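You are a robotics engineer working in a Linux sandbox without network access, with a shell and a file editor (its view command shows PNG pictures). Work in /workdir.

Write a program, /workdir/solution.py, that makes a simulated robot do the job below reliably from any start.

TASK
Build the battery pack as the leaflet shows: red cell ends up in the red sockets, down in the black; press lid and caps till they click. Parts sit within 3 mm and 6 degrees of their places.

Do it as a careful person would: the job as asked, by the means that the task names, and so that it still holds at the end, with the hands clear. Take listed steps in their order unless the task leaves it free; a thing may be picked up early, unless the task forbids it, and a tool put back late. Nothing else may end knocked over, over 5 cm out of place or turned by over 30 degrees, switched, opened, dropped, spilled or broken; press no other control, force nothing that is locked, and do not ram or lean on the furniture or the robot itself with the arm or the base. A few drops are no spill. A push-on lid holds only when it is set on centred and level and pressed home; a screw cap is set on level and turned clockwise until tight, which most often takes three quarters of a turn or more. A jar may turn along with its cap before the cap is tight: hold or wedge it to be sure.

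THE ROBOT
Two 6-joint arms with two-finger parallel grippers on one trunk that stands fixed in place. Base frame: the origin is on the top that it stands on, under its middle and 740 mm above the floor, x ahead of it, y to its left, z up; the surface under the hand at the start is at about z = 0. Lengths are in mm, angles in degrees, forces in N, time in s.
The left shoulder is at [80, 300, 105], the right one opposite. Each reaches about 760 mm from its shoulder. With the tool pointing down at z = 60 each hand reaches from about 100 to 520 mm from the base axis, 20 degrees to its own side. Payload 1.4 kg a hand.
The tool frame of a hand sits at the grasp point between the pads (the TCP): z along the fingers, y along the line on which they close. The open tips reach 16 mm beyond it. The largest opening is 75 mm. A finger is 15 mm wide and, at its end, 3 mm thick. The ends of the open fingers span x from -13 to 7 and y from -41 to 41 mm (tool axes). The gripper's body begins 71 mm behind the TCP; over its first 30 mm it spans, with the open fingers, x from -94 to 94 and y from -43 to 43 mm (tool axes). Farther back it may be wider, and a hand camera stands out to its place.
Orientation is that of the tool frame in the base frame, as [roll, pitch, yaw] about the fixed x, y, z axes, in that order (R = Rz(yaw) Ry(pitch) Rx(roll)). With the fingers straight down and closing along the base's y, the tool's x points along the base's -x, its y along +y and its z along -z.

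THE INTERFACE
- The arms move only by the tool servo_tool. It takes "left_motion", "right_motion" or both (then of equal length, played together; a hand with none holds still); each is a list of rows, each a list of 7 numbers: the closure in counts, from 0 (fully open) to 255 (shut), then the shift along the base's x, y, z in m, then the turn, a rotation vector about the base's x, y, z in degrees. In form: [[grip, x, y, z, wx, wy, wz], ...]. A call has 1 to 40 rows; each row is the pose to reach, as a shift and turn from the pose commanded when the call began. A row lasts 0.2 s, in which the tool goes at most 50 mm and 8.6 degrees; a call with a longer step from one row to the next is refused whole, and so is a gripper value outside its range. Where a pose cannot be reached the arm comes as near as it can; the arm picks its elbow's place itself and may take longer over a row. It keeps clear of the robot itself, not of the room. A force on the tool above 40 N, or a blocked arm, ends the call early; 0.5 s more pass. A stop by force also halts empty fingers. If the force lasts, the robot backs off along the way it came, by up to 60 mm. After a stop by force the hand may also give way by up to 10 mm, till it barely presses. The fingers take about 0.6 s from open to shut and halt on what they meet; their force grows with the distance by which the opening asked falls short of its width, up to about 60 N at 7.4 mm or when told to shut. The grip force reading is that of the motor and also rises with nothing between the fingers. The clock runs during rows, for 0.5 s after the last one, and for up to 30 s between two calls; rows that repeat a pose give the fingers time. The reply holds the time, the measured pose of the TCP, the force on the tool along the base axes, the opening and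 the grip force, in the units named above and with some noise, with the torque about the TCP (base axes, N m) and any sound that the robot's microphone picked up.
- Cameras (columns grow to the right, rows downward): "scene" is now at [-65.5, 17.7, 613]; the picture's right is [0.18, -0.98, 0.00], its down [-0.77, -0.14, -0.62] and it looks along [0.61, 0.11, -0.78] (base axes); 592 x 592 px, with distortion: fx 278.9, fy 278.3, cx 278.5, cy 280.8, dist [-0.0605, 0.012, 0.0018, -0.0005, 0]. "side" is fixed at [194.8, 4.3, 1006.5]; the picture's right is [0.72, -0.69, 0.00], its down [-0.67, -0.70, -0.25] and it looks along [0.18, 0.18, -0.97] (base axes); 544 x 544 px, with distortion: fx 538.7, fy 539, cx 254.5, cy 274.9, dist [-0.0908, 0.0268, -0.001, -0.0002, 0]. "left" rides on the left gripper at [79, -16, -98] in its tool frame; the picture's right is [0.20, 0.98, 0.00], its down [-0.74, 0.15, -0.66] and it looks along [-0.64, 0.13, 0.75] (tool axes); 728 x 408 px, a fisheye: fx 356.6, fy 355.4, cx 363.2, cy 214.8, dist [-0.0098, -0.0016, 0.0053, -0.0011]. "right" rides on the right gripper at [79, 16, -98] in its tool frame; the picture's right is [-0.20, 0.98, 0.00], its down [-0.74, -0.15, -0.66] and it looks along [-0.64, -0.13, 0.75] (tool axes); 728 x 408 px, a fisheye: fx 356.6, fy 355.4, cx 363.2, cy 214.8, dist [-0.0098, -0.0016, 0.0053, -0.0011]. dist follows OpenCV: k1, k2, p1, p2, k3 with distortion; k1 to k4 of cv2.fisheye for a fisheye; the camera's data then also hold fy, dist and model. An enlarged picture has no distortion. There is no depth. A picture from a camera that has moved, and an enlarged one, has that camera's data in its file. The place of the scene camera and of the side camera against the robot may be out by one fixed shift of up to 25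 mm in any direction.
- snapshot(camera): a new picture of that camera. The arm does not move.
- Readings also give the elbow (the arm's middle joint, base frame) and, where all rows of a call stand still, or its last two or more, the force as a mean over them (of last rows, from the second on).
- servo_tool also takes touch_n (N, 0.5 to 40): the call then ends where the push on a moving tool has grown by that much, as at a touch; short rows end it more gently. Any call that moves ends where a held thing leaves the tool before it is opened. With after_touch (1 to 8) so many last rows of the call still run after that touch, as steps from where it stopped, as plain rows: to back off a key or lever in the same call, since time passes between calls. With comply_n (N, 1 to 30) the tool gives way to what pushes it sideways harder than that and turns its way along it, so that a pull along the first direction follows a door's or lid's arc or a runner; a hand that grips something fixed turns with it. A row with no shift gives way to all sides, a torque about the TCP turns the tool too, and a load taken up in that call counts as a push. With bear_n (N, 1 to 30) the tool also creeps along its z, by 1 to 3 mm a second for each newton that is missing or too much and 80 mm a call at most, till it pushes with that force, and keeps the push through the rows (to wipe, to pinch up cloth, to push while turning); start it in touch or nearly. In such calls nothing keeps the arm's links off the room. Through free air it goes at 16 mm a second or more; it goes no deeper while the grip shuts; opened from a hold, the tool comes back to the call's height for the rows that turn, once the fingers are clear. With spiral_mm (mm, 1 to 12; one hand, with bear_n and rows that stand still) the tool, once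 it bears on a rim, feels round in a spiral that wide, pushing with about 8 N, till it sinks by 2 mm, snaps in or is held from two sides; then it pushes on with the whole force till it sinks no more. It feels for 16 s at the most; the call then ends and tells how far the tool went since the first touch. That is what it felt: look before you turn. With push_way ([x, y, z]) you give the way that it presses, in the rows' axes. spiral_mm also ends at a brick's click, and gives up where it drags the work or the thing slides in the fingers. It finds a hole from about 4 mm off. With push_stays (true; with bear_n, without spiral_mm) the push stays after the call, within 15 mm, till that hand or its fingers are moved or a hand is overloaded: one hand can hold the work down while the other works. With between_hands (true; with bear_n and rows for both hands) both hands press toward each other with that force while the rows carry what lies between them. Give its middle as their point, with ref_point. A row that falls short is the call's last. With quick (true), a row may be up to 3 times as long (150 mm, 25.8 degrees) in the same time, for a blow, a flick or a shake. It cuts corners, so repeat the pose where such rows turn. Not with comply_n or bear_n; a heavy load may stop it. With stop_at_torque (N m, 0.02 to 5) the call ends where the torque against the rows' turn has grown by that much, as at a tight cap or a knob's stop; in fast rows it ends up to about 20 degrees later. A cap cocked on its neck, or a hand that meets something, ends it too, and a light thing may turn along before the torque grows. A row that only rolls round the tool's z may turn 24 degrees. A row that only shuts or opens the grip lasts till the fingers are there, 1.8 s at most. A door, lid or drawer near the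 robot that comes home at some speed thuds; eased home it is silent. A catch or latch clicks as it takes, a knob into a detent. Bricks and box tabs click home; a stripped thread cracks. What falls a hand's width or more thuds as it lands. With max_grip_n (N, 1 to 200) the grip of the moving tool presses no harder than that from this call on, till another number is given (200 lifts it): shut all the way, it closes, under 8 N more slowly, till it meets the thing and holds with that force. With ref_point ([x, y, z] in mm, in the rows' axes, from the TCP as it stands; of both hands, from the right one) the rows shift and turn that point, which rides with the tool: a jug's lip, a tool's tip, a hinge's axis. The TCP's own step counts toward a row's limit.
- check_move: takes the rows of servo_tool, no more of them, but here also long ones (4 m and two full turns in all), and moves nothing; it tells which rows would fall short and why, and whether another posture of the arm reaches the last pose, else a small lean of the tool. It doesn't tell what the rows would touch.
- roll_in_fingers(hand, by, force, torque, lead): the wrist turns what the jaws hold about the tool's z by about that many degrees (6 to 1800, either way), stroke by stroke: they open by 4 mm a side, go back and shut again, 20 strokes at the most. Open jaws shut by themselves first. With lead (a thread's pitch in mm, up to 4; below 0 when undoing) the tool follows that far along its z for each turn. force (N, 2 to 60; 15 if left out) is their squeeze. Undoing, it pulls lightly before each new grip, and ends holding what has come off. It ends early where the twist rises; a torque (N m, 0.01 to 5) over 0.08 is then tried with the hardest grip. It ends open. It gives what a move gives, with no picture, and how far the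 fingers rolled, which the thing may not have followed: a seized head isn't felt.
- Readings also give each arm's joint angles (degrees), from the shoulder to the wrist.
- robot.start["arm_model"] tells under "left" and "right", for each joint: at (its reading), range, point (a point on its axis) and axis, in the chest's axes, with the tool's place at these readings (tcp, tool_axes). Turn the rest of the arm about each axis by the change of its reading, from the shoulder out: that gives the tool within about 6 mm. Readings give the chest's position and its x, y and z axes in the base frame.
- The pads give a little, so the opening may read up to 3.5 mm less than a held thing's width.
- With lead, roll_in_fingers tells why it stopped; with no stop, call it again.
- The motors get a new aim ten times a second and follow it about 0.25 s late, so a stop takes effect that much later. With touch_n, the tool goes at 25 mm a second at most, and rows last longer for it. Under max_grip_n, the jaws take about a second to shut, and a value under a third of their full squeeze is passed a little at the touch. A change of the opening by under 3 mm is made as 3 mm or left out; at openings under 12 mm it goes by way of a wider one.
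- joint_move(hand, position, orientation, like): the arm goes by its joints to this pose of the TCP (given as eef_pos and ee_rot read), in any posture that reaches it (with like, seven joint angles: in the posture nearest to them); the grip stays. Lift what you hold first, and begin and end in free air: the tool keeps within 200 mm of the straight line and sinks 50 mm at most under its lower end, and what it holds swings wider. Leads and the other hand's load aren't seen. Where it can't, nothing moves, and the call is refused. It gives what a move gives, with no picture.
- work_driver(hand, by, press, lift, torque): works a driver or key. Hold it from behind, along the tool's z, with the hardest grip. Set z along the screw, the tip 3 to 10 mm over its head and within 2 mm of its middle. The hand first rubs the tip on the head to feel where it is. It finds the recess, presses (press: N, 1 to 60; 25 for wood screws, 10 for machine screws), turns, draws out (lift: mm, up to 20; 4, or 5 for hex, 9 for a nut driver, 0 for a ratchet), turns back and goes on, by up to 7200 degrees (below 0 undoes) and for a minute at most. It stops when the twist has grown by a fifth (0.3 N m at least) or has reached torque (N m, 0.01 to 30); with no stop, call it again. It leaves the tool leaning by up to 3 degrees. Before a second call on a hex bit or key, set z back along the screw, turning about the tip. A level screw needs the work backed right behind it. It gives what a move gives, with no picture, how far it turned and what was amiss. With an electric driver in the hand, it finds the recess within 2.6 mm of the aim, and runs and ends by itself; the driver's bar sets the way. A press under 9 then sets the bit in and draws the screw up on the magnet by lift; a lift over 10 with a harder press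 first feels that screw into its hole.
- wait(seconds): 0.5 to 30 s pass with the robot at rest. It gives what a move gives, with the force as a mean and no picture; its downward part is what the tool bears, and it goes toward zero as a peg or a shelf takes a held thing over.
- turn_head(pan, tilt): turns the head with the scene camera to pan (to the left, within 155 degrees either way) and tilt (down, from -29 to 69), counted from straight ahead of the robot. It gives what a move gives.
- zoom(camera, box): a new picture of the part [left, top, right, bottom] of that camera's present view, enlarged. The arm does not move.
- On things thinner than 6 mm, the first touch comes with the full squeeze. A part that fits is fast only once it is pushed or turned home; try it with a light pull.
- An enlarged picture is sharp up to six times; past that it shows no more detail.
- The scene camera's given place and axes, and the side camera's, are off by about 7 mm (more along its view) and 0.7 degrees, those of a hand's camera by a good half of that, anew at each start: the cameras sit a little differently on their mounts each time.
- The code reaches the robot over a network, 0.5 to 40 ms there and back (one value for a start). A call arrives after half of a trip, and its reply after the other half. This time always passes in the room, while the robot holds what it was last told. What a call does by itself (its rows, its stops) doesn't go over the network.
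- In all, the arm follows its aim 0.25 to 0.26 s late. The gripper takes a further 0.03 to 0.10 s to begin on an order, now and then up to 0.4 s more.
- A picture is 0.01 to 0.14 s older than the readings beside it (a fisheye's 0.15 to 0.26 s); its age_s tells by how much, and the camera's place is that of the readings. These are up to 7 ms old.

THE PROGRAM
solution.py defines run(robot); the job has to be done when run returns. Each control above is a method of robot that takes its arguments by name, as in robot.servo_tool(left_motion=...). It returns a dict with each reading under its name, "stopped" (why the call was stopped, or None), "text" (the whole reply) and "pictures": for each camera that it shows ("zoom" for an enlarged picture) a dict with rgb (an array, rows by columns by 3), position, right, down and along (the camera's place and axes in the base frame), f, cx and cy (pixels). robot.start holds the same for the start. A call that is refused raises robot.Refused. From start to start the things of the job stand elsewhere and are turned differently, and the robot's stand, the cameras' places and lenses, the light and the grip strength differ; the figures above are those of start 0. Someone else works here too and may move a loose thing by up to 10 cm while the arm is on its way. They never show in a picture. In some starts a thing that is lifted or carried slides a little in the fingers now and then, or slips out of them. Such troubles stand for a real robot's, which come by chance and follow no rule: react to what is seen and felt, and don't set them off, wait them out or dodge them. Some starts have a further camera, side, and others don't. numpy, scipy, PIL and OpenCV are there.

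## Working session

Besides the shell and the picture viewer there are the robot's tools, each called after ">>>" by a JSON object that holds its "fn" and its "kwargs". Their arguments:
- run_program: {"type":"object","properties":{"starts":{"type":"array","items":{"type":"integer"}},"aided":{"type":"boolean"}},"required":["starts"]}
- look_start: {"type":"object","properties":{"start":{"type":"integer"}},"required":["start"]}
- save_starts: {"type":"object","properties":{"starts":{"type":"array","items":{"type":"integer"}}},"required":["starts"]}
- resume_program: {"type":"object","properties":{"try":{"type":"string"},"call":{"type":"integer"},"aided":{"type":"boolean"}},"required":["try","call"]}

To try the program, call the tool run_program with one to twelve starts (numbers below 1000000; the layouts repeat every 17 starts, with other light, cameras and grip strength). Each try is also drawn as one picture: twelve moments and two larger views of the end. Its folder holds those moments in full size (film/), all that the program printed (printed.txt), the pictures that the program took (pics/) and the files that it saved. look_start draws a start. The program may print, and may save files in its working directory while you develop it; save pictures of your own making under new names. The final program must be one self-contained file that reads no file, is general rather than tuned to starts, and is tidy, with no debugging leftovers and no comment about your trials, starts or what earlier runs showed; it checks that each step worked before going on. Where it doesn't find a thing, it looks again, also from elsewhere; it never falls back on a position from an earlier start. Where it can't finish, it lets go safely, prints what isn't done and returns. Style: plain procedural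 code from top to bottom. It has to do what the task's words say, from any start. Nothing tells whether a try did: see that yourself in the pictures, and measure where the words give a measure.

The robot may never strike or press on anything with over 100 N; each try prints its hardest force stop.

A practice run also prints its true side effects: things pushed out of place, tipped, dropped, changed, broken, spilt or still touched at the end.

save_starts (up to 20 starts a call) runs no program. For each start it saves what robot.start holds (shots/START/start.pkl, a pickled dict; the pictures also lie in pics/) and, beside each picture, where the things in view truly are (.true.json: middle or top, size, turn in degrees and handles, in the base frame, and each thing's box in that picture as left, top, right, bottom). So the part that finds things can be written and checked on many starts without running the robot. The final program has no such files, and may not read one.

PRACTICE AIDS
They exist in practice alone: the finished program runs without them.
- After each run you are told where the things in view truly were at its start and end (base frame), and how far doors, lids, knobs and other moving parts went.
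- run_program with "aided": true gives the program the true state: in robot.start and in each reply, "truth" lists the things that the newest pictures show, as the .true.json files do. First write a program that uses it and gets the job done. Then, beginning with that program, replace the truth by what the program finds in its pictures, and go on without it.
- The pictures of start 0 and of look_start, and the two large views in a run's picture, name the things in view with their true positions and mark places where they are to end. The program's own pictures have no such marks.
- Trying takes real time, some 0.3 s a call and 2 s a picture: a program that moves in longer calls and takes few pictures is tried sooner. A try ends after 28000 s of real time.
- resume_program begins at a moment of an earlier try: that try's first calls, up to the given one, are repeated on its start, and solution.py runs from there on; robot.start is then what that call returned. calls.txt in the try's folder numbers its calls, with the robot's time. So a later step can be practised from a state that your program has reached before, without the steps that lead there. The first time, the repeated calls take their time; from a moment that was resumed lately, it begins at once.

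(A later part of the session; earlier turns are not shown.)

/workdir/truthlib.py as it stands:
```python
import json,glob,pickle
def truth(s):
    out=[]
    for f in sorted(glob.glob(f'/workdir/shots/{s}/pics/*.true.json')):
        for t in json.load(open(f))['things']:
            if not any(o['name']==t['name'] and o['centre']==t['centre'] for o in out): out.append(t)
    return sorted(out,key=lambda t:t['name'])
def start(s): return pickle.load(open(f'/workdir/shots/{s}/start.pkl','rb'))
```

```bash
cd /workdir/dev; cat p6_find.py p7_room.py
```

```text
# ---------------------------------------------------------------- finding things anywhere in a picture

KIT = dict(leaflet=1, holder=1, rack=1, lid=1, stand=1, cell=8, bridge=4, board=1, red_cap=1, black_cap=1)
MAIN_PAINT = dict(leaflet="white", holder="grey", rack="wood", lid="orange", stand="wood", cell="teal",
                  bridge="yellow", board="green", red_cap="red", black_cap="black")
GRID = dict(leaflet=25, holder=10, rack=8, lid=7, stand=6, cell=3.5, bridge=4.5, board=5, red_cap=3.5, black_cap=3.5)
UP, OVER, SIDE, END = np.eye(4), turn(EX, 180), turn(EY, 90), turn(EX, 90)
LYING = dict(leaflet=[(UP, 360)], holder=[(UP, 360)], rack=[(UP, 180)], stand=[(UP, 180)], board=[(SIDE, 360), (OVER, 180)],
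             lid=[(UP, 180), (OVER, 180), (END, 360)], cell=[(UP, 0), (OVER, 0), (SIDE, 360)],
             bridge=[(UP, 180), (OVER, 180), (SIDE, 360), (END, 360)],
             red_cap=[(SIDE, 360), (UP, 0), (OVER, 0)], black_cap=[(SIDE, 360), (UP, 0), (OVER, 0)])
WALL_BEHIND = 225.0
BARE = np.zeros((130, 200), bool)


def skin_of(form):
    """Points spread evenly over a shape, with their normals and paints."""
    found, up = [], shift(0, 0, 1e5)
    size = np.ptp(form["points"], axis=0)
    spacing = np.sqrt(2 * size @ np.roll(size, 1) / 500)
    for way in np.vstack([np.eye(3), -np.eye(3)]):
        u, v = np.roll(way, 1), np.roll(way, 2)
        a, b = np.mgrid[-form["radius"]:form["radius"]:spacing, -form["radius"]:form["radius"]:spacing].reshape(2, -1, 1)
        eye = apply(up, form["middle"] + 2e4 * way)
        d = unit(a * u + b * v - 2e4 * way)
        depth, paint, body, normal = cast([(form, up)], eye, d)
        found.append(np.c_[apply(inv(up), eye + d * depth[:, None]), normal, paint][(body == 0) & (normal @ way > 0.7)])
    found = np.random.default_rng(0).permutation(np.vstack(found))
    return dict(points=found[:, :3], normals=found[:, 3:6], paints=found[:, 6].astype(int), area=spacing ** 2)


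SKINS = {kind: skin_of(form) for kind, form in SHAPES.items()}


def resting(kind, R):
    """The pose in which a thing, turned so, rests on the bench with its middle over the origin."""
    if kind in ("leaflet", "holder"):
        return R
    middle = apply(R, SHAPES[kind]["middle"])
    return shift(-middle[0], -middle[1], -apply(R, SHAPES[kind]["points"])[:, 2].min()) @ R


def lacking(kind):
    return KIT[kind] - sum(thing["kind"] == kind for thing in THINGS)


def bench_cells(points):
    return tuple(np.clip((points[..., :2] + [250, 1000]) // 10, 0, np.array(BARE.shape) - 1).astype(int).T)


def within_work(points):
    """Within reach of an arm, and not behind the wall."""
    ok = np.hypot(points[..., 0] - 60, np.abs(points[..., 1]) - 300) < 880
    if named("leaflet"):
        ok &= apply(inv(place_of(named("leaflet"))), points)[..., 0] > -WALL_BEHIND
    return ok


def bench_room(points):
    """How far points lie inside the edge of the bench, as far as it has been seen."""
    cells = np.argwhere(BARE) * 10.0 + [-245, -995]
    if len(cells) < 500:
        return np.full(len(points), 1e3)
    sides = ConvexHull(cells).equations
    return -(points[:, :2] @ sides[:, :2].T + sides[:, 2]).max(1)


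def votes_of(pic):
    """For a thinned picture: how far each pixel speaks for each paint (-1 to 1; 0 where it is hidden or explained)."""
    C, scene, step = eye_of(pic), whole_scene(), pic["step"]
    colours = pic["colours"][::step, ::step]
    h, w = colours.shape[:2]
    px = np.mgrid[:h, :w][::-1].reshape(2, -1).T * step
    d = rays(pic, px) @ C[:3, :3].T
    ground = on_level(pic, C, px, 0)
    useful = in_picture(pic, px, 2) & (within_work(ground) | within_work(on_level(pic, C, px, min(260, C[2, 3] / 2))))
    body = np.full(h * w, len(scene))
    body[useful] = cast(scene, C[:3, 3], d[useful])[2]
    body = body.reshape(h, w)
    z = np.linalg.norm((colours[:, :, None] - COLOURS[:, :3]) / COLOURS[:, 3:], axis=-1)
    plain = z[..., [PAINT[p] for p in ("table", "grey", "black", "red", "teal", "yellow", "orange", "green", "wood")]]
    votes = np.clip(np.minimum(np.minimum(4 - z, z[..., :1] - z), plain.min(-1, keepdims=True) + 2 - z), -1, 1)
    votes = np.maximum(votes, np.where(z[..., :1] > 5, -0.4, -1))
    known = cv2.dilate((body >= len(THINGS)).astype(np.uint8), np.ones((5, 5), np.uint8)) > 0
    for number, thing in enumerate(THINGS):
        if np.any(body == number):
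            own = np.unique(SKINS[thing["kind"]]["paints"])
            own = own[own != PAINT["any"]]
            near = cv2.dilate((body == number).astype(np.uint8), np.ones((5, 5), np.uint8)) > 0
            known |= near & ((votes[..., own].max(-1) > -0.3) | (thing["kind"] == "leaflet"))
    votes[known] = 0
    votes[..., PAINT["any"]] = 0
    bare = ((body < 0) & (z[..., 0] < 2.5)).astype(np.uint8)
    return dict(votes=votes, known=known, ground=ground, px=px, bare=cv2.erode(bare, np.ones((3, 3), np.uint8)) > 0)


def note_bare(votes):
    """Adds to the map of the bare bench what a picture shows of it."""
    count, labels, sizes, _ = cv2.connectedComponentsWithStats(cv2.dilate(votes["bare"].astype(np.uint8), np.ones((3, 3), np.uint8)))
    large = np.isin(labels, 1 + np.flatnonzero(sizes[1:, 4] > 0.15 * sizes[1:, 4].max(initial=0)))
    ground = votes["ground"][(large & votes["bare"]).ravel()]
    BARE[bench_cells(ground[within_work(ground)])] = True


def rate(pic, votes, kind, T, most=150):
    """For many poses: the area that speaks for the thing, that as a share of the area in view, and the share in view."""
    skin, C = SKINS[kind], eye_of(pic)
    k = np.flatnonzero(skin["paints"] != PAINT["any"])
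    area, k = skin["area"] * max(len(k) / most, 1), k[:most]
    M = (inv(C) @ T).astype(np.float32)
    P = skin["points"][k].astype(np.float32) @ M[:, :3, :3].transpose(0, 2, 1) + M[:, None, :3, 3]
    weight = np.maximum(-np.einsum("tij,nj,ti->tn", M[:, :3, :3], skin["normals"][k], unit(M[:, :3, 3]), optimize=True), 0)
    h, w = votes["known"].shape
    u, v = np.moveaxis(np.clip(np.rint(project(pic, P) / pic["step"]), 0, [w - 1, h - 1]).astype(int), -1, 0)
    total, shown = np.sum(weight * votes["votes"][v, u, skin["paints"][k]], 1), np.sum(weight * ~votes["known"][v, u], 1)
    return total * area, total / np.maximum(shown, 1e-6), shown / np.maximum(weight.sum(1), 1e-6)


def flats(x, y, yaw):
    T = np.tile(np.eye(4), (len(x), 1, 1))
    T[:, :3, :3], T[:, 0, 3], T[:, 1, 3] = spin(2, yaw), x, y
    return T


def seeds_of(pic, votes, kind, height):
    """Places on a grid near which the picture shows the main paint of a thing, and nothing known."""
    shown = (votes["votes"][..., PAINT[MAIN_PAINT[kind]]] > 0.5).astype(np.uint8)
    shown = cv2.morphologyEx(shown, cv2.MORPH_OPEN, np.ones((2, 2), np.uint8))
    points = on_level(pic, eye_of(pic), votes["px"][shown.ravel() > 0], height) if shown.any() else np.zeros((0, 3))
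    points = points[within_work(points) & (np.linalg.norm(points - eye_of(pic)[:3, 3], axis=1) < 4 * pic["f"])]
    points = points[(bench_room(points) > -10) | (kind == "leaflet")]
    return np.unique(np.rint(points[:, :2] / GRID[kind]), axis=0) * GRID[kind]


def guesses(pic, votes, kind):
    """The poses, at rest on the bench or in the rack, that the colours speak for."""
    rng, found, form = np.random.default_rng(0), [], SHAPES[kind]
    for number, (R, period) in enumerate(LYING[kind]):
        rest = resting(kind, R)
        rest = shift(*-apply(rest, form["middle"])[:2], 0) @ rest
        seeds = seeds_of(pic, votes, kind, 25 if kind == "holder" else apply(rest, form["middle"])[2])
        seeds = seeds[rng.permutation(len(seeds))[:900]]
        if not len(seeds):
            continue
        pitch = np.clip(np.degrees(1.5 * GRID[kind] / form["radius"]), 8, 20)
        yaws = np.arange(0, max(period, 1), pitch)
        tried = np.c_[np.repeat(seeds, len(yaws), 0), np.tile(yaws, len(seeds))]
        score = np.concatenate([rate(pic, votes, kind, flats(*part.T) @ rest, 70)[0]
                                for part in np.array_split(tried, len(tried) // 4000 + 1)])
        for _ in range(2 + 2 * KIT[kind]):
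            best = tried[score.argmax()]
            if score.max() <= 0:
                break
            score[(np.linalg.norm(tried[:, :2] - best[:2], axis=1) < 3 * GRID[kind]) & (np.abs(wrap(tried[:, 2] - best[2])) < 60)] = 0
            for spread in (0.8, 0.4, 0.2):
                near = best + spread * rng.normal(size=(40, 3)) * [GRID[kind], GRID[kind], pitch * (period > 0)]
                best = near[np.argsort(-rate(pic, votes, kind, flats(*near.T) @ rest, 400)[0])[:4]].mean(0)
            found.append((flat(*best) @ rest, 1.0 if number == 0 else 0.7))
    if kind == "cell" and named("rack"):
        found += [(place_of(named("rack")) @ shift(x, y, 37.5) @ R, 1.5) for x, y in RACK_HOLES for R in (UP, OVER)]
    return found


def rest_spread(kind, T):
    """How well the pose of a thing is known from its resting alone. Hard by another thing it may lean on that."""
    low = apply(T, SKINS[kind]["points"])
    leans = kind not in ("leaflet", "holder", "rack", "stand") and any(
        other["on"] is None and other["kind"] not in ("leaflet", "rack")
        and np.min(np.linalg.norm(low[:, None, :2] - apply(other["T"], SKINS[other["kind"]]["points"][:250])[:, :2], axis=-1)) < 3
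        for other in THINGS if np.linalg.norm(other["T"][:2, 3] - T[:2, 3]) < 200)
    height, tilt = (2.5, 5.0) if leans else (0.3, 1.0) if kind in ("board", "leaflet") or low[:, 2].min() > 3 else (0.2, 0.25)
    return variances(300, 300, height, tilt, tilt, 100)


def trial(pic, kind, T, slack=1.0):
    """Fits a thing that is only supposed to be at T. Gives its pose and how much of its outline was found."""
    scene, form, C = whole_scene() + [(SHAPES[kind], T)], SHAPES[kind], eye_of(pic)
    F = shift(*apply(T, form["middle"]))
    cov = np.minimum(rest_spread(kind, T), slack ** 2 * variances([0.6 * GRID[kind]] * 3, [np.degrees(0.8 * GRID[kind] / form["radius"])] * 3))
    H = inv(lever(F)) @ eye_slopes(pic)
    seen = fit(pic, C, scene, [len(scene) - 1], F, cov + H @ BELIEF["cov"] @ H.T * np.outer(*[[0, 0, 1, 1, 1, 0]] * 2))
    return (T, 0.0) if seen is None or seen["count"] < 10 else (seen["move"] @ T, seen["share"])


def find_in(pic, kinds, least=0.6):
    """Adds the lacking things of these kinds that the picture shows."""
    votes, added = None, []
    for kind in kinds:
        if lacking(kind) <= 0:
            continue
        votes = votes or votes_of(pic)
        options = guesses(pic, votes, kind)
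        while options and lacking(kind) > 0:
            votes = votes or votes_of(pic)
            poses = np.array([T for T, _ in options])
            area, share, shown = rate(pic, votes, kind, poses, 400)
            area *= np.array([weight for _, weight in options]) * (share > 0.2) * (shown > least)
            if area.max() <= 0:
                break
            middles = poses[:, :3, :3] @ SHAPES[kind]["middle"] + poses[:, :3, 3]
            sights = unit(middles - eye_of(pic)[:3, 3])
            apart = np.linalg.norm(np.cross(sights, middles[area.argmax()] - eye_of(pic)[:3, 3]), axis=1)
            rivals = [i for i in np.argsort(-area)[:12] if apart[i] < 2.5 * GRID[kind] and area[i] > 0.5 * area.max()][:4]
            fitted = [trial(pic, kind, poses[i]) for i in rivals]
            colour = rate(pic, votes, kind, np.array([T for T, _ in fitted]), 400)[1]
            merit = [edges + c + 0.5 * area[i] / area.max() for (_, edges), c, i in zip(fitted, colour, rivals)]
            best = int(np.argmax(merit))
            T, edges = fitted[best]
            trace("guess", kind, T[:3, 3], "area", area[rivals], "edges", np.array([e for _, e in fitted]), "colour", colour, "shown", shown[rivals])
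            if edges > 0.35 and colour[best] > 0.2 and edges + colour[best] > 0.95:
                added.append(adopt(pic, kind, T, poses[rivals[best]]))
                votes = None
            options = [option for i, option in enumerate(options) if i not in rivals and area[i] > 0]
    return added


def adopt(pic, kind, T, rest):
    """Takes a thing that was fitted at T, resting as in the pose rest, into what is believed."""
    cov = rest_spread(kind, rest)
    thing = add_thing(kind, T, variances([4] * 3, [6] * 3))
    seen = examine(pic, thing)
    enlist(thing["name"], variances([300] * 3, [100] * 3))
    if seen:
        correct(seen["H"], seen["info"], seen["pull"])
    up = thing["T"][:3, :3] @ rest[2, :3]
    off = np.r_[0, 0, rest[2, 3] - thing["T"][2, 3], np.degrees(np.cross(up, EZ))]
    info = inv(cov) * np.diag([0, 0, 1, 1, 1, 0])
    correct(np.eye(len(BELIEF["cov"]))[BELIEF["rows"][thing["name"]]], info, info @ off)
    return thing


# ---------------------------------------------------------------- keeping clear: balls on the arm against solids

FAR = 60.0
WALL = shape([box("any", (-WALL_BEHIND - 200, -WALL_BEHIND), (-1200, 1200), (0, 1000)),
              box("any", (-WALL_BEHIND, 30), (-1200, 1200), (690, 1000))])


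def balls_along(a, b, radius, count):
    return np.c_[np.linspace(a, b, count), np.full(count, float(radius))]


def finger_balls():
    """For the finger on the +y side, with its pad at y = 0. The farther from the tip, the more margin they have."""
    heights, heels, outers = np.array(FINGER)[::-1].T
    balls, z = [], 14.6
    while z > -66:
        heel, inner, outer = np.interp(z, heights, heels), 0.09 + 0.048 * (16 - z), np.interp(z, heights, outers)
        r = (outer - inner) / 2
        y, pitch = inner + r, max(1.7 * r, 3.6)
        balls.append(balls_along((heel + r, y, z), (6.5 - r, y, z), 1.1 * r + 0.02 * (16 - z), int((6.5 - heel - 2 * r) / pitch) + 2))
        z -= pitch
    return np.vstack(balls)


FINGER_BALLS = finger_balls()
ARM_BALLS = (balls_along((0, 0, 120), (0, 0, 264), 55, 4),
             np.vstack([balls_along((-10, 0, 10), (-55, 0, 45), 70, 2), balls_along((-60, 0, 100), (-60, 0, 245), 56, 4)]),
             np.vstack([balls_along((-62, 0, z), (5, 0, z), 48, 3) for z in (45, 80)]))


def gripper_balls(hand, opening):
    y = 17 * SIGN[hand]
    return np.vstack([balls_along((x, -max(opening / 2 + 14, 33), -82), (x, max(opening / 2 + 14, 33), -82), 19, 5)
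                      for x in (-83, -57, -31, -5)]
                     + [balls_along((-44, 0, -112), (-44, 0, -140), 40, 2), balls_along((-84, -10, -112), (-84, 10, -112), 21, 2),
                        balls_along((5, 0, -124), (70, y, -116), 13, 5), [[87, y, -108, 23]]])


def hand_balls(hand, opening):
    finger = FINGER_BALLS + [0, opening / 2, 0, 0]
    return np.vstack([finger, finger * [1, -1, 1, 1], gripper_balls(hand, opening)])


def main_faces(s):
    """Fourteen faces that enclose a solid, each as unlike the earlier ones as can be."""
    if "main" not in s:
        flatness = np.sum(np.abs(s["points"] @ s["faces"][:, :3].T + s["faces"][:, 3]) < 1e-3, 0)
        size = np.array([np.ptp(s["points"][np.abs(s["points"] @ f[:3] + f[3]) < 1e-3], axis=0).sum() for f in s["faces"]])
        chosen = [int(np.argmax(size * flatness))]
        while len(chosen) < 14:
            unlike = np.clip(1 - (s["faces"][:, :3] @ s["faces"][chosen, :3].T).max(1), 0, 0.25)
            chosen.append(int(np.argmax(unlike * size)))
        s["main"] = s["faces"][chosen]
    return s["main"]


def packed(scene):
    solids = [(s, T, inv(T)) for form, T in scene for s in form["solids"] if not s["mark"]]
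    return dict(faces=np.array([main_faces(s) @ back for s, _, back in solids], np.float32),
                middles=np.array([apply(T, s["middle"]) for s, T, _ in solids], np.float32),
                radii=np.array([s["radius"] for s, _, _ in solids], np.float32))


def distances(points, radii, solids, far=FAR):
    """For each group of balls (first axis): the least distance to the solids, up to far."""
    flat_points = points.reshape(-1, 3).astype(np.float32)
    out = np.full(len(flat_points), far, np.float32)
    radii = np.broadcast_to(radii, points.shape[:-1]).ravel()
    if len(flat_points):
        low, high = flat_points.min(0), flat_points.max(0)
        reach = solids["radii"] + radii.max() + far
        near = np.linalg.norm(np.clip(solids["middles"], low, high) - solids["middles"], axis=1) < reach
        squares = np.einsum("ij,ij->i", flat_points, flat_points)
        for faces, middle, radius in zip(solids["faces"][near], solids["middles"][near], solids["radii"][near]):
            k = np.flatnonzero(squares - flat_points @ (2 * middle) + middle @ middle < (radii + (radius + far)) ** 2)
            out[k] = np.minimum(out[k], (faces[:, :3] @ flat_points[k].T + faces[:, 3:]).max(0) - radii[k])
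    return out.reshape(len(points), -1).min(1, initial=far)


def obstacles(hand, without=()):
    """All that a hand has to keep clear of, bar the bench top and its own arm."""
    scene, n, other = whole_scene(), len(THINGS), 1 - HANDS.index(hand)
    parts = [part for part, t in zip(scene, THINGS) if t["on"] != hand and t["name"] not in without]
    parts += [scene[n + other], scene[-1]] + scene[n + 2 + 4 * other:n + 6 + 4 * other]
    return packed(parts + ([(WALL, place_of(named("leaflet")))] if named("leaflet") else []))


OWN_LINKS = [packed([(form, np.eye(4))]) for form in LINKS["left"][:2]]


def carried(T, points):
    return points[:, :3].astype(np.float32) @ T[:, :3, :3].transpose(0, 2, 1).astype(np.float32) + T[:, None, :3, 3].astype(np.float32)


def rough_errors(hand):
    e = ERROR[hand]
    return (shift(*FOOT[hand]) @ twist(e[:6]) @ shift(*-FOOT[hand]),
            e[6:12] + e[12:18] * joint_axes(hand, backward(hand, ARMS[hand]["read"])[0])[1])


def postures(hand, T):
    """Joint readings, near enough for planning, at which the tool is truly at T, and the room left in the joints."""
    foot, offsets = rough_errors(hand)
    return backward(hand, inv(foot) @ T, offsets)


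def frames_at(hand, Q):
    foot, offsets = rough_errors(hand)
    return foot @ links(hand, Q + offsets)


def clearance(hand, Q, balls, solids, far=FAR):
    """For many postures: the least distance to anything, and the height of the hand's lowest point."""
    F = frames_at(hand, Q)
    points = np.concatenate([carried(F[:, i], b) for i, b in enumerate(ARM_BALLS + (balls,))], 1)
    radii = np.concatenate([b[:, 3] for b in ARM_BALLS + (balls,)]).astype(np.float32)
    height = (points[..., 2] - radii).min(1)
    clear = np.minimum(distances(points, radii, solids, far), height)
    bulky = balls[balls[:, 3] > 8]
    for i, link in enumerate(OWN_LINKS):
        own = distances(carried(inv(F[:, i]) @ F[:, 3], bulky), bulky[:, 3], link, 12.0) - 4
        clear = np.minimum(clear, np.where(own < 8, own, far))
    return clear, height


def held_by(hand):
    return next((thing for thing in THINGS if thing["on"] == hand), None)


def loaded_balls(hand, opening):
    balls, thing = hand_balls(hand, opening), held_by(hand)
    if thing:
        points = np.vstack([SKINS[thing["kind"]]["points"][:70], SHAPES[thing["kind"]]["points"][::5]])
        balls = np.vstack([balls, np.c_[apply(thing["T"], points), np.ones(len(points))]])
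    return balls


def resampled(way, count):
    lengths = np.r_[0, np.cumsum(np.abs(np.diff(way, axis=0) * [1, 1, 0.8, 0.5, 0.5, 0.3]).max(1) + 1e-6)]
    at = np.linspace(0, 1, count)
    at = 0.5 * at + 0.25 * (1 - np.cos(np.pi * at))
    return np.array([np.interp(at * lengths[-1], lengths, joint) for joint in way.T]).T, lengths[-1]


def route(hand, goal, opening):
    """Postures by way of which the arm gets to a posture: high over the work and well clear of all. None if there are none."""
    rng, here = np.random.default_rng(0), backward(hand, ARMS[hand]["read"])[0]
    balls, solids = loaded_balls(hand, opening), obstacles(hand)
    end_clear, end_height = clearance(hand, np.array([here, goal]), balls, solids)
    ends = frames_at(hand, np.array([here, goal]))[:, 3]
    low, high = LIMITS[hand][0] + 4, LIMITS[hand][1] - 4
    low[2] = 30

    def price(way):
        Q, length = resampled(way, int(np.clip(resampled(way, 2)[1] / 2.5, 8, 45)))
        clear, height = clearance(hand, Q, balls, solids, 40.0)
        T = frames_at(hand, Q)[:, 3]
        away = np.array([np.linalg.norm(T[:, :2, 3] - E[:2, 3], axis=1) + angle(T[:, :3, 1], E[:3, 1]) for E in ends]).T
        must = np.minimum(12, (end_clear + 0.25 * away).min(1) - 1.5)
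        near = np.maximum(np.minimum(40, (end_clear + 0.8 * away).min(1)) - clear, 0)
        low_down = np.maximum(np.minimum(110, (end_height + 1.2 * away).min(1)) - height, 0)
        faults = near.max() + near.mean() + 0.5 * low_down.max() + 1e3 * np.any(clear < must) + 20 * np.maximum(must - clear, 0).sum()
        return faults + 0.15 * length + 0.03 * np.maximum(height - 160, 0).max(), faults

    best = np.array([here, goal])
    cost, faults = price(best)
    for attempt in range(400):
        if faults < (6 if attempt < 25 else 20 if attempt < 70 else 1e3):
            break
        if attempt % 2 and len(best) > 2:
            vias = best[1:-1] + rng.normal(size=(len(best) - 2, 6)) * rng.uniform(2, 10)
        else:
            lift = rng.normal([0, -18, 0, 0, 0, 0], np.array([3, 9, 12, 10, 6, 3]) * (1 + attempt / 60))
            share = np.array([[rng.uniform(0, 0.25)], [rng.uniform(0.75, 1)]])
            vias = here + share * (goal - here) + lift * rng.uniform(0.5, 1.2, (2, 1))
        way = np.vstack([here, np.clip(vias, low, high), goal])
        new_cost, new_faults = price(way)
        if new_cost < cost:
            best, cost, faults = way, new_cost, new_faults
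    trace("route", hand, "attempts", attempt, "faults", round(float(faults)), "ends", end_clear)
    return best if faults < 1e3 else None
```

```bash
cd /workdir/dev; cat p8_plan.py dl.py t14.py t12.py; cat ../solution.py; ls /tmp/found*.pkl; ls ../runs ../shots
```

```text
# ---------------------------------------------------------------- choosing grasps, and places to change the grasp
# A hold is: the closing axis, the width, places for the middle of the pads' ends, and a cost.

HOLDS = dict(
    cell=[(EY, 18, [(0, 0, z)], cost) for z, cost in ((23, 0), (-23, 0), (11, 0.2), (-11, 0.2), (0, 0.4))],
    red_cap=[(EY, 18, [(0, 0, 3)], 0), (EY, 18, [(0, 0, -1)], 0.3)],
    bridge=[(EX, 14, [(0, 0, 20.2), (0, 0, 22.7)], 0), (EY, 30, [(0, 0, 20.2), (0, 0, 22.7)], 0.4),
            (EX, 14, [(0, y, 22.7) for y in (-9, 9)], 1), (EX, 26, [(0, y, z) for y in (-22, 0, 22) for z in (4, 10.5)], 2),
            (EY, 62, [(x, 0, z) for x in (-6, 0, 6) for z in (2, 10.5)], 2.5), (EZ, 22, [(x, 0, 11) for x in (-2, 2)], 2.5)],
    lid=[(EY, 40, [(0, 0, 8), (0, 0, 10.5)], 0), (EY, 40, [(x, 0, z) for x in (-25, 25) for z in (8, 10.5)], 1.5)],
    board=[(EY, 44, [(x, 0, z) for x in (-3.5, -1.5, 1.5, 3.5) for z in (38, 48)], 0.3), (EX, 14, [(0, 0, 47)], 0)])
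HOLDS["black_cap"] = HOLDS["red_cap"]
PAD_END = 10.0
PICK_PLAY, DROP_PLAY = 10.0, 6.0


def grasps_of(kind):
    """Tool poses in the thing's frame, at which only the pads meet it."""
    found, own = [], packed([(SHAPES[kind], np.eye(4))])
    for axis, width, points, cost in HOLDS[kind]:
        first = EX if axis[2] else EZ
        for y in (axis, -axis) if axis[2] else (axis,):
            for lean in range(0, 360, 5 if kind in ("red_cap", "black_cap", "board") else 10):
                z = apply(turn(axis, lean), -first)
                for point in points:
                    found += [(pose(np.c_[np.cross(y, z), y, z], point - (PAD_END + back) * z), width, cost + 0.15 * abs(back))
                              for back in ((0, 2.5) if kind in ROUND else (0,))]
    T, width, cost = (np.array(v) for v in zip(*found))
    free = np.zeros(len(T), bool)
    for w in np.unique(width):
        balls = hand_balls("left", w + 2.5)
        free[width == w] = distances(carried(T[width == w], balls), balls[:, 3], own, 2.0) > 0.4
    return dict(T=T[free], width=width[free], cost=cost[free])


GRASPS = {kind: grasps_of(kind) for kind in HOLDS}


def twins(kind, T):
    """The poses in which the thing looks and works the same."""
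    if kind in ROUND and abs(T[2, 2]) > 0.8:
        return T @ np.array([turn(EZ, a) for a in range(0, 360, 15)])
    if kind in ROUND:
        y = unit(np.cross(EZ, T[:3, 2]))
        T = pose(np.c_[np.cross(y, T[:3, 2]), y, T[:3, 2]], T[:3, 3])
    return np.array([T, T @ turn(EZ, 180)])


def station(kind, T, lift, play, cost=0.0, **more):
    """A place where a thing may be taken up or set down, rising straight up by lift, the jaws that much wider than it."""
    return dict(poses=twins(kind, T), lift=lift, play=play, cost=cost, **more)


def ease(hand, T, lift):
    """What it costs the arm to work at each tool pose, the things left aside; endless where it can't."""
    cost = np.full(len(T), np.inf)
    corners = np.array([[6.5, 0, 16, 0.8], [-6.2, 0, 16, 0.8], [-83, 0, -82, 19], [87, 0, -108, 23]])
    k = np.flatnonzero((T[:, 2, 2] < -0.3) & (T[:, 2, :3] @ corners[:, :3].T + T[:, 2, 3:] > corners[:, 3]).all(1))
    room = postures(hand, T[k])[1]
    k, room = k[room > 2], room[room > 2]
    for step in (shift(0, 0, lift) @ T[k], T[k] @ shift(0, 0, -30)):
        room = np.minimum(room, postures(hand, step)[1] + 1)
    tilt = np.degrees(np.arccos(-T[k, 2, 2].clip(-1, 1)))
    cost[k] = np.where(room > 2, 12 / np.maximum(room, 1) + (tilt / 45) ** 2, np.inf)
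    return cost


def tightness(hand, T, opening, lift, solids):
    """What it costs to work so near to other things; endless where the arm would touch them."""
    balls, clear, k = hand_balls(hand, opening), np.full(len(T), 10.0), np.arange(len(T))
    for step in (T, T @ shift(0, 0, -14), shift(0, 0, lift) @ T, T @ shift(0, 0, -30)):
        if len(k):
            near, height = clearance(hand, postures(hand, step[k])[0], balls, solids, 10.0)
            clear[k] = np.minimum(clear[k], np.where(near < height - 1e-3, near, 2.5 * height))
            k = k[clear[k] > 0.7]
    return np.where(clear > 0.7, 4 / np.maximum(clear, 0.7), np.inf)


def cheapest_chain(costs, starts, goals):
    """Stations and grips (hand and grasp), in turn, on the cheapest way from one of the first to one of the next stations."""
    first, last, between = costs[:starts], costs[starts:starts + goals], costs[starts + goals:]
    to_go, steps = last.min(0), []
    for _ in range(3 if len(between) else 0):
        onward = between + to_go
        via = between + onward.min(1, keepdims=True) + 5
        steps.append((np.where(via.min(0) < to_go, via.argmin(0), -1), onward.argmin(1)))
        to_go = np.minimum(to_go, via.min(0))
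    begin_at, grip = np.unravel_index(np.argmin(first + to_go), first.shape)
    total, chain = first[begin_at, grip] + to_go[grip], [(begin_at, grip)]
    for stop, next_grip in steps[::-1]:
        if stop[grip] >= 0:
            chain += [(starts + goals + stop[grip], grip), (starts + goals + stop[grip], next_grip[stop[grip]])]
            grip = chain[-1][1]
    return total, chain + [(starts + last[:, grip].argmin(), grip)]


def plan(kind, starts, goals, between=()):
    """The first move on the cheapest way from a start to a goal: hand, grasp, both stations and the thing's poses there."""
    stations, grasps = starts + goals + list(between), GRASPS[kind]
    n = len(grasps["T"])
    eases = [np.hstack([ease(hand, (s["poses"][:, None] @ grasps["T"]).reshape(-1, 4, 4), s["lift"]).reshape(-1, n)
                        + grasps["cost"] / 2 + s["cost"] + s.get("shunned", {}).get(hand, 0) for hand in HANDS]) for s in stations]
    costs, checked = np.array([e.min(0) for e in eases]), np.zeros((len(stations), 2 * n), bool)
    solids = {}
    for rounds in range(300):
        total, chain = cheapest_chain(costs, len(starts), len(goals))
        if not np.isfinite(total):
            return None
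        doubtful = [(i, chain[j ^ 1][0], grip) for j, (i, grip) in enumerate(chain) if not checked[i, grip]]
        if not doubtful:
            (a, grip), (b, _) = chain[:2]
            trace("plan", kind, "rounds", rounds, "moves", len(chain) // 2, "cost", round(float(total), 1), [round(float(costs[c]), 1) for c in chain])
            return dict(hand=HANDS[grip // n], grasp=grasps["T"][grip % n], width=grasps["width"][grip % n], start=stations[a],
                        goal=stations[b], at=stations[a]["poses"][eases[a][:, grip].argmin()], cost=total,
                        to=stations[b]["poses"][eases[b][:, grip].argmin()], number=grip % n)
        for i, partner, grip in doubtful:
            hand, s = HANDS[grip // n], stations[i]
            alike = np.flatnonzero(~checked[i] & (np.arange(2 * n) // n == grip // n) & np.isfinite(costs[i] + costs[partner])
                                   & np.tile(grasps["width"] == grasps["width"][grip % n], 2))
            grips = np.union1d(alike[np.argsort((costs[i] + costs[partner])[alike])[:max(8, 60 // len(s["poses"]))]], [grip])
            twin, column = np.nonzero(np.isfinite(eases[i][:, grips]))
            column = grips[column]
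            without = tuple(t["thing"]["name"] for t in (starts if len(starts) == 1 else [s]) if "thing" in t)
            if (hand, without) not in solids:
                solids[hand, without] = obstacles(hand, without)
            eases[i][twin, column] += tightness(hand, s["poses"][twin] @ grasps["T"][column % n],
                                                grasps["width"][grip % n] + s["play"], s["lift"], solids[hand, without])
            costs[i], checked[i, grips] = eases[i].min(0), True
    return None


def free_spots(thing, count=9):
    """Bare places on the bench, well away from other things and from each other, and handy for the arms."""
    points = np.mgrid[90:600:15, -600:601:15].reshape(2, -1).T
    points = np.c_[points, np.full(len(points), 8.0)]
    size = SHAPES[thing["kind"]]["radius"]
    seen = cv2.blur(BARE.astype(np.float32), (7, 7))[bench_cells(points)]
    points = points[(seen > 0.6) & (bench_room(points) > size + 50) & within_work(points)]
    scene = [part for part, t in zip(whole_scene(), THINGS) if t is not thing and t["on"] not in HANDS]
    room = distances(points[:, None], 0.0, packed(scene + [(STANDS, np.eye(4)), (WALL, place_of(named("leaflet")))]), 200.0) - size
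    reach = np.array([np.linalg.norm(points[:, :2] - FOOT[hand][:2], axis=1) for hand in HANDS])
    merit = np.minimum(room, 80) - 0.4 * np.abs(reach - 330).min(0) + 25 * (reach.max(0) < 520)
    merit[room < 18] = -np.inf
    spots = []
    while len(spots) < count and np.isfinite(merit.max(initial=-np.inf)):
        spots.append(points[merit.argmax(), :2])
        merit[np.linalg.norm(points[:, :2] - spots[-1], axis=1) < 70] = -np.inf
    return spots


def stopovers(thing):
    """Stations at which a thing may be set down for a new grasp."""
    kind, found = thing["kind"], []
    for x, y in free_spots(thing):
        for R, period in LYING[kind][:1 if kind in ("lid", "board") else 3]:
            found += [station(kind, flat(x, y, yaw) @ resting(kind, R), 12, PICK_PLAY, 0.5 * (kind == "cell"), sink=0)
                      for yaw in range(0, max(period, 1), 20)]
    if kind == "board" and named("stand"):
        found.append(station(kind, place_of(named("stand")) @ shift(0, 0, STAND_FLOOR), 20 - STAND_FLOOR + 8, DROP_PLAY, 1.0,
                             sink=20 - STAND_FLOOR, base="stand"))
    return found


STAND_FLOOR = 6.0


def seats():
    """The job, step by step: the kind of thing, its pose on the holder and how deep it sinks onto or into its place."""
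    steps = [[("cell", shift(x, ROW_Y, 37.5) @ OVER, 20.0) for x in COLUMNS],
             [("cell", shift(x, -ROW_Y, 37.5), 20.0) for x in COLUMNS],
             [("bridge", shift(x, 0, 64.0), 6.0) for x in COLUMNS],
             [("board", shift(SLOT_X, 0, 12.0), 13.0)],
             [("lid", shift(0, 0, POST_TOP), 8.5)],
             [("red_cap", shift(TERMINAL_X, -ROW_Y, DECK + 11), 9.6), ("black_cap", shift(TERMINAL_X, ROW_Y, DECK + 11), 9.6)]]
    return [[dict(kind=kind, T=T, sink=sink, name="%s at (%d, %d)" % (kind.replace("_", " "), T[0, 3], T[1, 3]))
             for kind, T, sink in step] for step in steps]


SEATS = seats()
# development helpers
import json,glob,pickle,sys,os
sys.path.insert(0,'/workdir/dev'); sys.path.insert(0,'/workdir')
from p0_base import *
for _f in sorted(glob.glob("/workdir/dev/p[1-9]_*.py")): exec(compile(open(_f).read(),_f,"exec"))
from truthlib import truth,start
np.set_printoptions(precision=2,suppress=True,linewidth=170)
def loadpic(f):
    f=f.replace('.png','').replace('.json','')
    p=json.load(open(f+'.json')); p={k:(np.array(v) if isinstance(v,list) else v) for k,v in p.items()}
    p['rgb']=cv2.imread(f+'.png')[:,:,::-1].copy(); return p
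def rectify(pic,CT,xr,yr,z,s):
    xs=np.arange(xr[0],xr[1],1/s); ys=np.arange(yr[1],yr[0],-1/s)
    X,Y=np.meshgrid(xs,ys); P=np.stack([X,Y,np.full_like(X,z)],-1)
    uv=project(pic,apply(CT,P)).astype(np.float32)
    return cv2.remap(pic['rgb'],uv[...,0],uv[...,1],cv2.INTER_CUBIC)
def save(f,im): cv2.imwrite(f,np.ascontiguousarray(im[:,:,::-1]))
def grid(ims,n):
    h=max(i.shape[0] for i in ims); w=max(i.shape[1] for i in ims)
    ims=[np.pad(i,((0,h-i.shape[0]),(0,w-i.shape[1]),(0,0))) for i in ims]
    while len(ims)%n: ims.append(np.zeros_like(ims[0]))
    return np.vstack([np.hstack(ims[i:i+n]) for i in range(0,len(ims),n)])
def gamma(im,g=0.6): return (255*(im/255.)**g).astype(np.uint8)
def tool(az,tilt,roll,p):
    # tool pointing down, leaned by tilt toward azimuth az, rolled
    return shift(*p)@turn(EZ,az)@turn(EY,180-tilt)@turn(EZ,roll)
def rows_to(A,B,grip,n=None,step=25,rs=6,hold=0):
    d,a=gap(A,B); n=n or max(1,int(np.ceil(max(d/step,a/rs))))
    out=[]
    for i in range(1,n+1):
        T=blend(A,B,i/n); out.append([grip,*((T[:3,3]-A[:3,3])/1000),*rotvec(T[:3,:3]@A[:3,:3].T)])
    return [[float(v) for v in r] for r in out+[out[-1]]*hold]

def overlay(pic,C,scene,movers,res=None,s=1,im=None):
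    if im is None:
        im=gamma(pic['rgb']); im=cv2.resize(im,None,fx=s,fy=s,interpolation=cv2.INTER_CUBIC) if s!=1 else im.copy()
    if res is None:
        e=visible_edges(pic,C,scene,movers,2000)
        if e is None: return im
        px=e['px']; col=[(0,255,255)]*len(px)
    else:
        px=project(pic,apply(inv(C)@res['move'],res['edges']['P0'])) if 'P0' in res['edges'] else res['edges']['px']
        col=[(0,255,0) if f>0.3 else (255,0,255) for f in res['found']]
    for u,c in zip(px,col):
        x,y=np.round((u+0.5)*s-0.5).astype(int); im[max(y,0):y+1+(s>1),max(x,0):x+1+(s>1)]=c
    return im
from scipy.spatial import cKDTree
def shapefit(build,par,views,free,iters=4,cov=np.diag([3,3,3,2,2,2.])**2,reach=(5,4,3,2.5,2.5,2.5),sig=3.0):
    """views: dicts with pic, C, T, others (list), arg (passed to build)"""
    par=dict(par); p0=dict(par)
    for it in range(iters):
        cache={}
        Hs=np.eye(len(free))/sig**2; g=np.array([p0[k]-par[k] for k in free])/sig**2; sh=[];rms=[]
        for v in views:
            a=v.get('arg')
            if a not in cache:
                S=build(par,a); D=[]
                for k in free:
                    S2=build({**par,k:par[k]+0.02},a)
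                    key=lambda e:np.c_[e[:,:3],np.abs(e[:,3:6]),e[:,6:9]+e[:,9:12]]
                    j=cKDTree(key(S2['edges'])).query(key(S['edges']))[1]
                    d=(S2['edges'][j,:3]-S['edges'][:,:3]); d-=S['edges'][:,3:6]*np.sum(d*S['edges'][:,3:6],1)[:,None]
                    d[np.linalg.norm(d,axis=1)>0.1]=0
                    D.append(d/0.02)
                cache[a]=(S,np.stack(D,-1),cKDTree(S['edges'][:,:3]))
            S,D,tree=cache[a]; pic,C=v['pic'],v['C']; cv=v.get('cov',cov)
            v.setdefault('T0',v['T'])
            r=fit(pic,C,[(S,v['T'])]+v.get('others',[]),[0],v['T'],cv,search=it==0)
            if r is None: continue
            v['T']=T=r['move']@v['T']; v['res']=r
            e=visible_edges(pic,C,[(S,T)]+v.get('others',[]),[0],900)
            if e is None or r['share']<0.3: continue
            off,tr,unk=find_edges(pic,e,e['px'],reach[it])
            J=pixel_slopes(pic,C,T,e['P']); A=np.einsum('ni,nij->nj',e['n'],J)
            B=np.einsum('nj,njk->nk',A[:,:3],D[tree.query(apply(inv(T),e['P']))[1]])
            w=tr*np.where(unk,0.4,1)/(1+(off/(0.6*reach[it]))**2)**2*0.5
            K=np.linalg.inv(cv); AA=A.T@(A*w[:,None])+K; AB=A.T@(B*w[:,None]); ga=A.T@(w*off)-K@untwist(inv(v['T0'])@T)
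            Hs+=B.T@(B*w[:,None])-AB.T@np.linalg.solve(AA,AB); g+=B.T@(w*off)-AB.T@np.linalg.solve(AA,ga)
            sh.append(r['share']); rms.append(np.sqrt(np.sum(w*off**2)/w.sum()))
        d=np.linalg.solve(Hs,g)
        for k,x in zip(free,d): par[k]+=x
        print(it,len(sh),'share',np.round(np.mean(sh),3),'rms',np.round(np.mean(rms),3))
    print({k:f'{par[k]:.2f}±{s:.2f}' for k,s in zip(free,np.sqrt(np.diag(np.linalg.inv(Hs))))})
    return par
def bench(s):
    cs=[t for t in truth(s%17) if t['name']=='pack cell' and t['tilt']==180]
    c=np.mean([t['centre'] for t in cs],0); return flat(c[0],c[1],cs[0]['yaw'])
KIND={'cell holder':'holder','pack cell':'cell','contact bridge':'bridge','balancer board':'board','pack lid':'lid','red terminal cap':'red_cap'}
def true_pose(t):
    k=KIND[t['name']]; c=np.array(t['centre'],float); R=turn(EZ,t['yaw'])
    if k=='cell': return k,shift(c[0],c[1],c[2]-0.5)@R@turn(EX,t['tilt'])
    if k in('holder','bridge','lid'): return k,shift(c[0],c[1],t['foot_top_z'][0])@R
    if k=='board': return k,shift(*c)@R@turn(EY,90)@shift(0,0,-28)
    return k,shift(*c)@R@turn(EX,90)
def reset():
    THINGS.clear(); ERROR.clear(); NOW.clear(); BELIEF.update(cov=np.zeros((0,0)),rows={})
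def survey_log(s):
    L=pickle.load(open(glob.glob(f'/workdir/runs/0[01][019]_start{s}/log.pkl')[0],'rb'))
    for p in [L['wide']]+L['tiles']+L['near']: p['camera']='scene'
    return L
def load_cal(s):
    c=pickle.load(open('/workdir/dev/cal17.pkl','rb'))[s]
    reset(); L=survey_log(s); begin(L['start']); ERROR['scene']=c['err']
    for k,T in c['things']: add_thing(k,T,variances(.3,.3,.15,.15,.15,.3))
    b=bench(s); add_thing('rack',b,variances(1,1,.15,.15,.15,1))
    for p in [L['wide']]+L['tiles']+L['near']: develop(p,None,None,c['white'])
    return L
def best_pic(pics,P):
    return min(pics,key=lambda p:np.linalg.norm(project(p,apply(inv(eye_of(p)),P))-296))
TRACE=[None]
def trace(*a):
    if TRACE[0] is not None: print(*a,file=TRACE[0],flush=True)
# offline: plan the whole job on the true layouts
from dl import *
import time
starts=[int(a) for a in sys.argv[1:]]
if len(starts)<2: TRACE[0]=sys.stdout
PARK=np.array([0,-20,78,75,0,0.])
LEAF={1:(545,28,180),6:(400,255,-90),12:(400,255,-90)}
for s in starts:
    L=load_cal(s); BARE[:]=False; w=L['wide']; w['step']=2
    F=pickle.load(open(f'/tmp/found{s}.pkl','rb'))[:-1]
    for k,T in F:
        if k in('leaflet','stand','black_cap'): add_thing(k,T,np.eye(6))
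    if s in LEAF: add_thing('leaflet',flat(*LEAF[s]),np.eye(6))
    note_bare(votes_of(w))
    for h in HANDS:
        q0=backward(h,ARMS[h]['read'])[0][0]
        for sw in (-SIGN[h]*45,q0):
            q=PARK+[sw,0,0,0,0,0]
            if clearance(h,q[None],hand_balls(h,75),obstacles(h))[0][0]>30: break
        ARMS[h]['read']=forward(h,q)
    t0=time.time(); out=[]
    for step in SEATS:
        todo=list(step)
        while todo:
            kind=todo[0]['kind']; H=place_of(named('holder')); n=0
            loose=[t for t in THINGS if t['kind']==kind and not t['seat']]
            if kind=='cell': loose=[t for t in loose if t['T'][2,2]*todo[0]['T'][2,2]>0]
            goals=[station(kind,H@x['T'],x['sink']+8,DROP_PLAY,seat=x) for x in todo if x['kind']==kind]
            while n<4:
                st=[station(kind,t['T'],28 if t['T'][2,3]>35 else 12,PICK_PLAY,thing=t) for t in loose]
                p=plan(kind,st,goals) if loose else None
                if loose and (p is None or p['cost']>12):
                    ps=[plan(kind,[x],goals,stopovers(x['thing'])) for x in st]; ps=[x for x in ps if x]
                    p=min(ps,key=lambda x:x['cost']) if ps else None
                if p is None: out.append(f'{kind}:FAIL{[t["T"][:2,3].round() for t in loose]}'); todo.pop(0); break
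                t=p['start']['thing']; t['T']=p['to']; n+=1
                if 'seat' in p['goal']:
                    t['seat']=p['goal']['seat']; todo=[x for x in todo if x is not t['seat']]
                    out.append(f"{kind[:3]}{n if n>1 else ''}{p['hand'][0].upper()}{p['cost']:.0f}"); break
                out.append(f"({p['hand'][0].upper()}{p['cost']:.0f}{p['goal'].get('base','')})"); loose=[t]
            else: todo.pop(0)
    print(s,round(time.time()-t0),' '.join(out),flush=True)
from dl import *
import time
starts=[int(a) for a in sys.argv[1:]]
if len(starts)<3: TRACE[0]=sys.stdout
ims=[]
for s in starts:
    reset(); BARE[:]=False; L=survey_log(s); begin(L['start']); t0=time.time()
    w=L['wide']; w['step']=2; develop(w,eye_of(w),whole_scene())
    find_in(w,['leaflet']); note_bare(votes_of(w)); find_in(w,['holder','rack','lid','stand']); t1=time.time()
    for p in L['tiles']+L['near']:
        p['step']=3; develop(p,None,None,w['white']); find_in(p,list(KIT)[1:])
    for p in L['near']: find_in(p,list(KIT)[1:],0.3)
    errs=[]
    for t in L['truth']:
        k,T=true_pose(t); c=[x for x in THINGS if x['kind']==k]
        if not c: errs.append(k+' none'); continue
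        x=min(c,key=lambda x:gap(x['T'],T)[0]); d=gap(x['T'],T)[0]; a=angle(x['T'][:3,2],T[:3,2])
        if d>25 or (a>10 and not(k=='red_cap' and a>170)): errs.append(f'{k} {T[:3,3]} {d:.0f} {a:.0f}')
    print(s,'time',round(t1-t0,1),round(time.time()-t1,1),'lacking',{k:lacking(k) for k in KIT if lacking(k)},errs,'leaflet',named('leaflet') and (named('leaflet')['T'][:3,3],round(yaw_of(named('leaflet')['T']))),flush=True)
    ims.append(overlay(w,eye_of(w),whole_scene(),list(range(len(THINGS))),s=1.5)[60:660])
    pickle.dump([(t['kind'],t['T']) for t in THINGS]+[ERROR['scene']],open(f'/tmp/found{s}.pkl','wb'))
save('/tmp/a.png',grid(ims[:4],2))
import sys; sys.path.insert(0,'/workdir/dev')
from dl import *
def run(robot):
    out=[]; last=robot.start
    def snap(c):
        out.append(dict(r=last,cam=c,pic=robot.snapshot(camera=c)['pictures'][c]))
    for pan,tilt in ((0,10),(55,40),(-55,40)):
        last=robot.turn_head(pan=pan,tilt=tilt); snap('scene')
    last=robot.turn_head(pan=0,tilt=55)
    def goq(h,qb):
        nonlocal last
        qa=joints_of(h,last); A=forward(h,qa); n=int(np.abs(qb-qa).max()/3.5)+1
        rows=[]
        for i in range(1,n+1):
            T=forward(h,qa+(qb-qa)*i/n); rows.append([0,*((T[:3,3]-A[:3,3])/1000),*rotvec(T[:3,:3]@A[:3,:3].T)])
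        last=robot.servo_tool(**{h+'_motion':[[float(v) for v in r] for r in rows+[rows[-1]]]})
        print(h,qb,joints_of(h,last),last['stopped'])
    goq('right',np.array([0,10,60,60,-70,0.])); snap('right'); 
    goq('right',np.array([0,10,60,60,-70,-110.])); snap('right'); 
    goq('right',np.array([0,10,60,60,-40,-90.])); snap('right'); snap('scene'); snap('side')
    goq('right',np.array([-30,-20,90,70,0,0.])); snap('right'); snap('scene'); snap('side')
    goq('right',np.array([-60,-20,110,70,0,0.])); snap('scene'); snap('side')
    pickle.dump(out,open('log.pkl','wb'))
/tmp/found0.pkl
/tmp/found1.pkl
/tmp/found10.pkl
/tmp/found11.pkl
/tmp/found12.pkl
/tmp/found13.pkl
/tmp/found14.pkl
/tmp/found15.pkl
/tmp/found16.pkl
/tmp/found2.pkl
/tmp/found3.pkl
/tmp/found4.pkl
/tmp/found5.pkl
/tmp/found6.pkl
/tmp/found7.pkl
/tmp/found8.pkl
/tmp/found9.pkl
../runs:
002_start0
003_start0
004_start1
005_start1
006_start18
007_start12
008_start1
009_start0
009_start1
010_start2
010_start3
010_start4
010_start5
010_start6
010_start7
010_start8
010_start9
011_start10
011_start11
011_start12
011_start13
011_start14
011_start15
011_start16
012_start1

../shots:
0
1
10
11
12
13
14
15
16
2
3
4
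5
6
7
8
9
```

```bash
cd /workdir/dev; export OMP_NUM_THREADS=1; (python t14.py 0 1 2 3 4 5 6 7 8 > /tmp/a.txt 2>&1 &  python t14.py 9 10 11 12 13 14 15 16 > /tmp/b.txt 2>&1; wait); cat /tmp/a.txt /tmp/b.txt
```

```text
0 20 celL2 celL2 celL2 celL3 celL2 celL2 celL2 (L14) cel2L2 briL2 briL2 briL3 briL3 boaL5 lidL2 (R12) red2L3 (R12) bla2R4
1 20 celL2 celL2 celL2 celL2 celL2 celL2 celL2 celL2 briR2 briL3 briR3 briR4 (R20stand) boa2R5 lidL2 (R11) red2L4 black_cap:FAIL[array([627.,  19.])]
2 10 celL4 celL4 celL5 celL10 celL2 celL2 celL2 celL7 briL2 briL2 briL3 briL3 board:FAIL[array([477., 187.])] lidL2 redR6 black_cap:FAIL[array([ 559., -221.])]
3 14 celL2 celL3 celL4 celL5 celL2 celL2 celL2 celL4 briL2 briL2 briL2 briL3 (L12) boa2R4 lidL2 redL5 (L12) bla2L2
4 21 celL2 celL2 celL2 celL2 celL2 celL2 celL2 celL3 briL2 briL2 briL2 briL5 board:FAIL[array([217., 112.])] lidL3 (L13) red2R4 black_cap:FAIL[array([709., 879.])]
5 12 celL3 celL3 celL3 celL4 celL2 celL2 celL3 celL4 briL2 briL2 briL2 briL2 (R21) (R14stand) boa3L2 lidL2 redL4 (L12) bla2R4
6 26 celL2 celL2 celL2 celR3 celL2 celL2 celR2 celR3 briL2 briL4 briL7 bridge:FAIL[array([685., -45.])] (R16stand) boa2L3 lidR2 red_cap:FAIL[array([625.,  11.])] black_cap:FAIL[array([488., 296.])]
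7 10 celL2 celL2 celL3 celL4 celL2 celL3 celL4 celL6 briL2 briL2 briL2 briL3 (L21) (R15stand) boa3L3 lidL3 redL5 blaL5
8 11 celL2 celL2 celL2 celL3 celL2 celL3 celL3 celL5 briL2 briL2 briL3 briL4 boaL4 lidL2 (L13) red2L5 (L12) bla2L2
9 18 celR2 celR2 celR2 celR2 celR2 celR2 celR2 celR3 briR2 briR2 briR3 briR5 (R21) (R14stand) boa3R3 lidR2 (R16) red2L5 blaR4
10 16 celL2 celL2 celL2 celL2 celL2 celL2 celL2 celL3 briR2 briR3 briR3 briR3 (R13) boa2L6 lidL2 (L13) red2R6 blaR5
11 18 celR2 celR2 celR2 celR2 celR2 celR2 celR2 celR2 briR2 briR2 briR4 briR6 board:FAIL[array([ 626., -351.])] lidR2 (R12) red2L5 blaR5
12 28 celL2 celL2 celL2 celL2 celL2 celL2 celR2 celR3 briL2 briR2 briR4 bridge:FAIL[array([762., 102.])] (L29) (R17stand) boa3L3 lidR3 red_cap:FAIL[array([625.,  67.])] black_cap:FAIL[array([506., 315.])]
13 21 celR2 celR2 celR2 celR2 celR2 celR2 celR2 celR2 briR2 briR2 briR5 bridge:FAIL[array([ 710., -332.])] (R22) (R15stand) boa3R3 lidR2 red_cap:FAIL[array([ 657., -539.])] black_cap:FAIL[array([ 544., -348.])]
14 29 celL3 celL3 celL4 celL5 celL2 celL2 celL2 celL3 briL2 briL2 briL3 briL3 (L12) boa2R4 lidL2 (L12) red2L4 (L18) (R12) bla3L2
15 18 celL2 celL3 celL3 celL4 celL2 celL2 celL2 celL2 briL2 briL2 briL2 briL3 (L12) boa2L5 lidL2 (L16) red2L9 (L12) bla2L5
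16 14 celL2 celL3 celL3 celL5 celL2 celL2 celL3 celL4 briL2 briL2 briL2 briL2 (L12) boa2R4 lidL2 redL7 (L18) (L11) bla3L2
```

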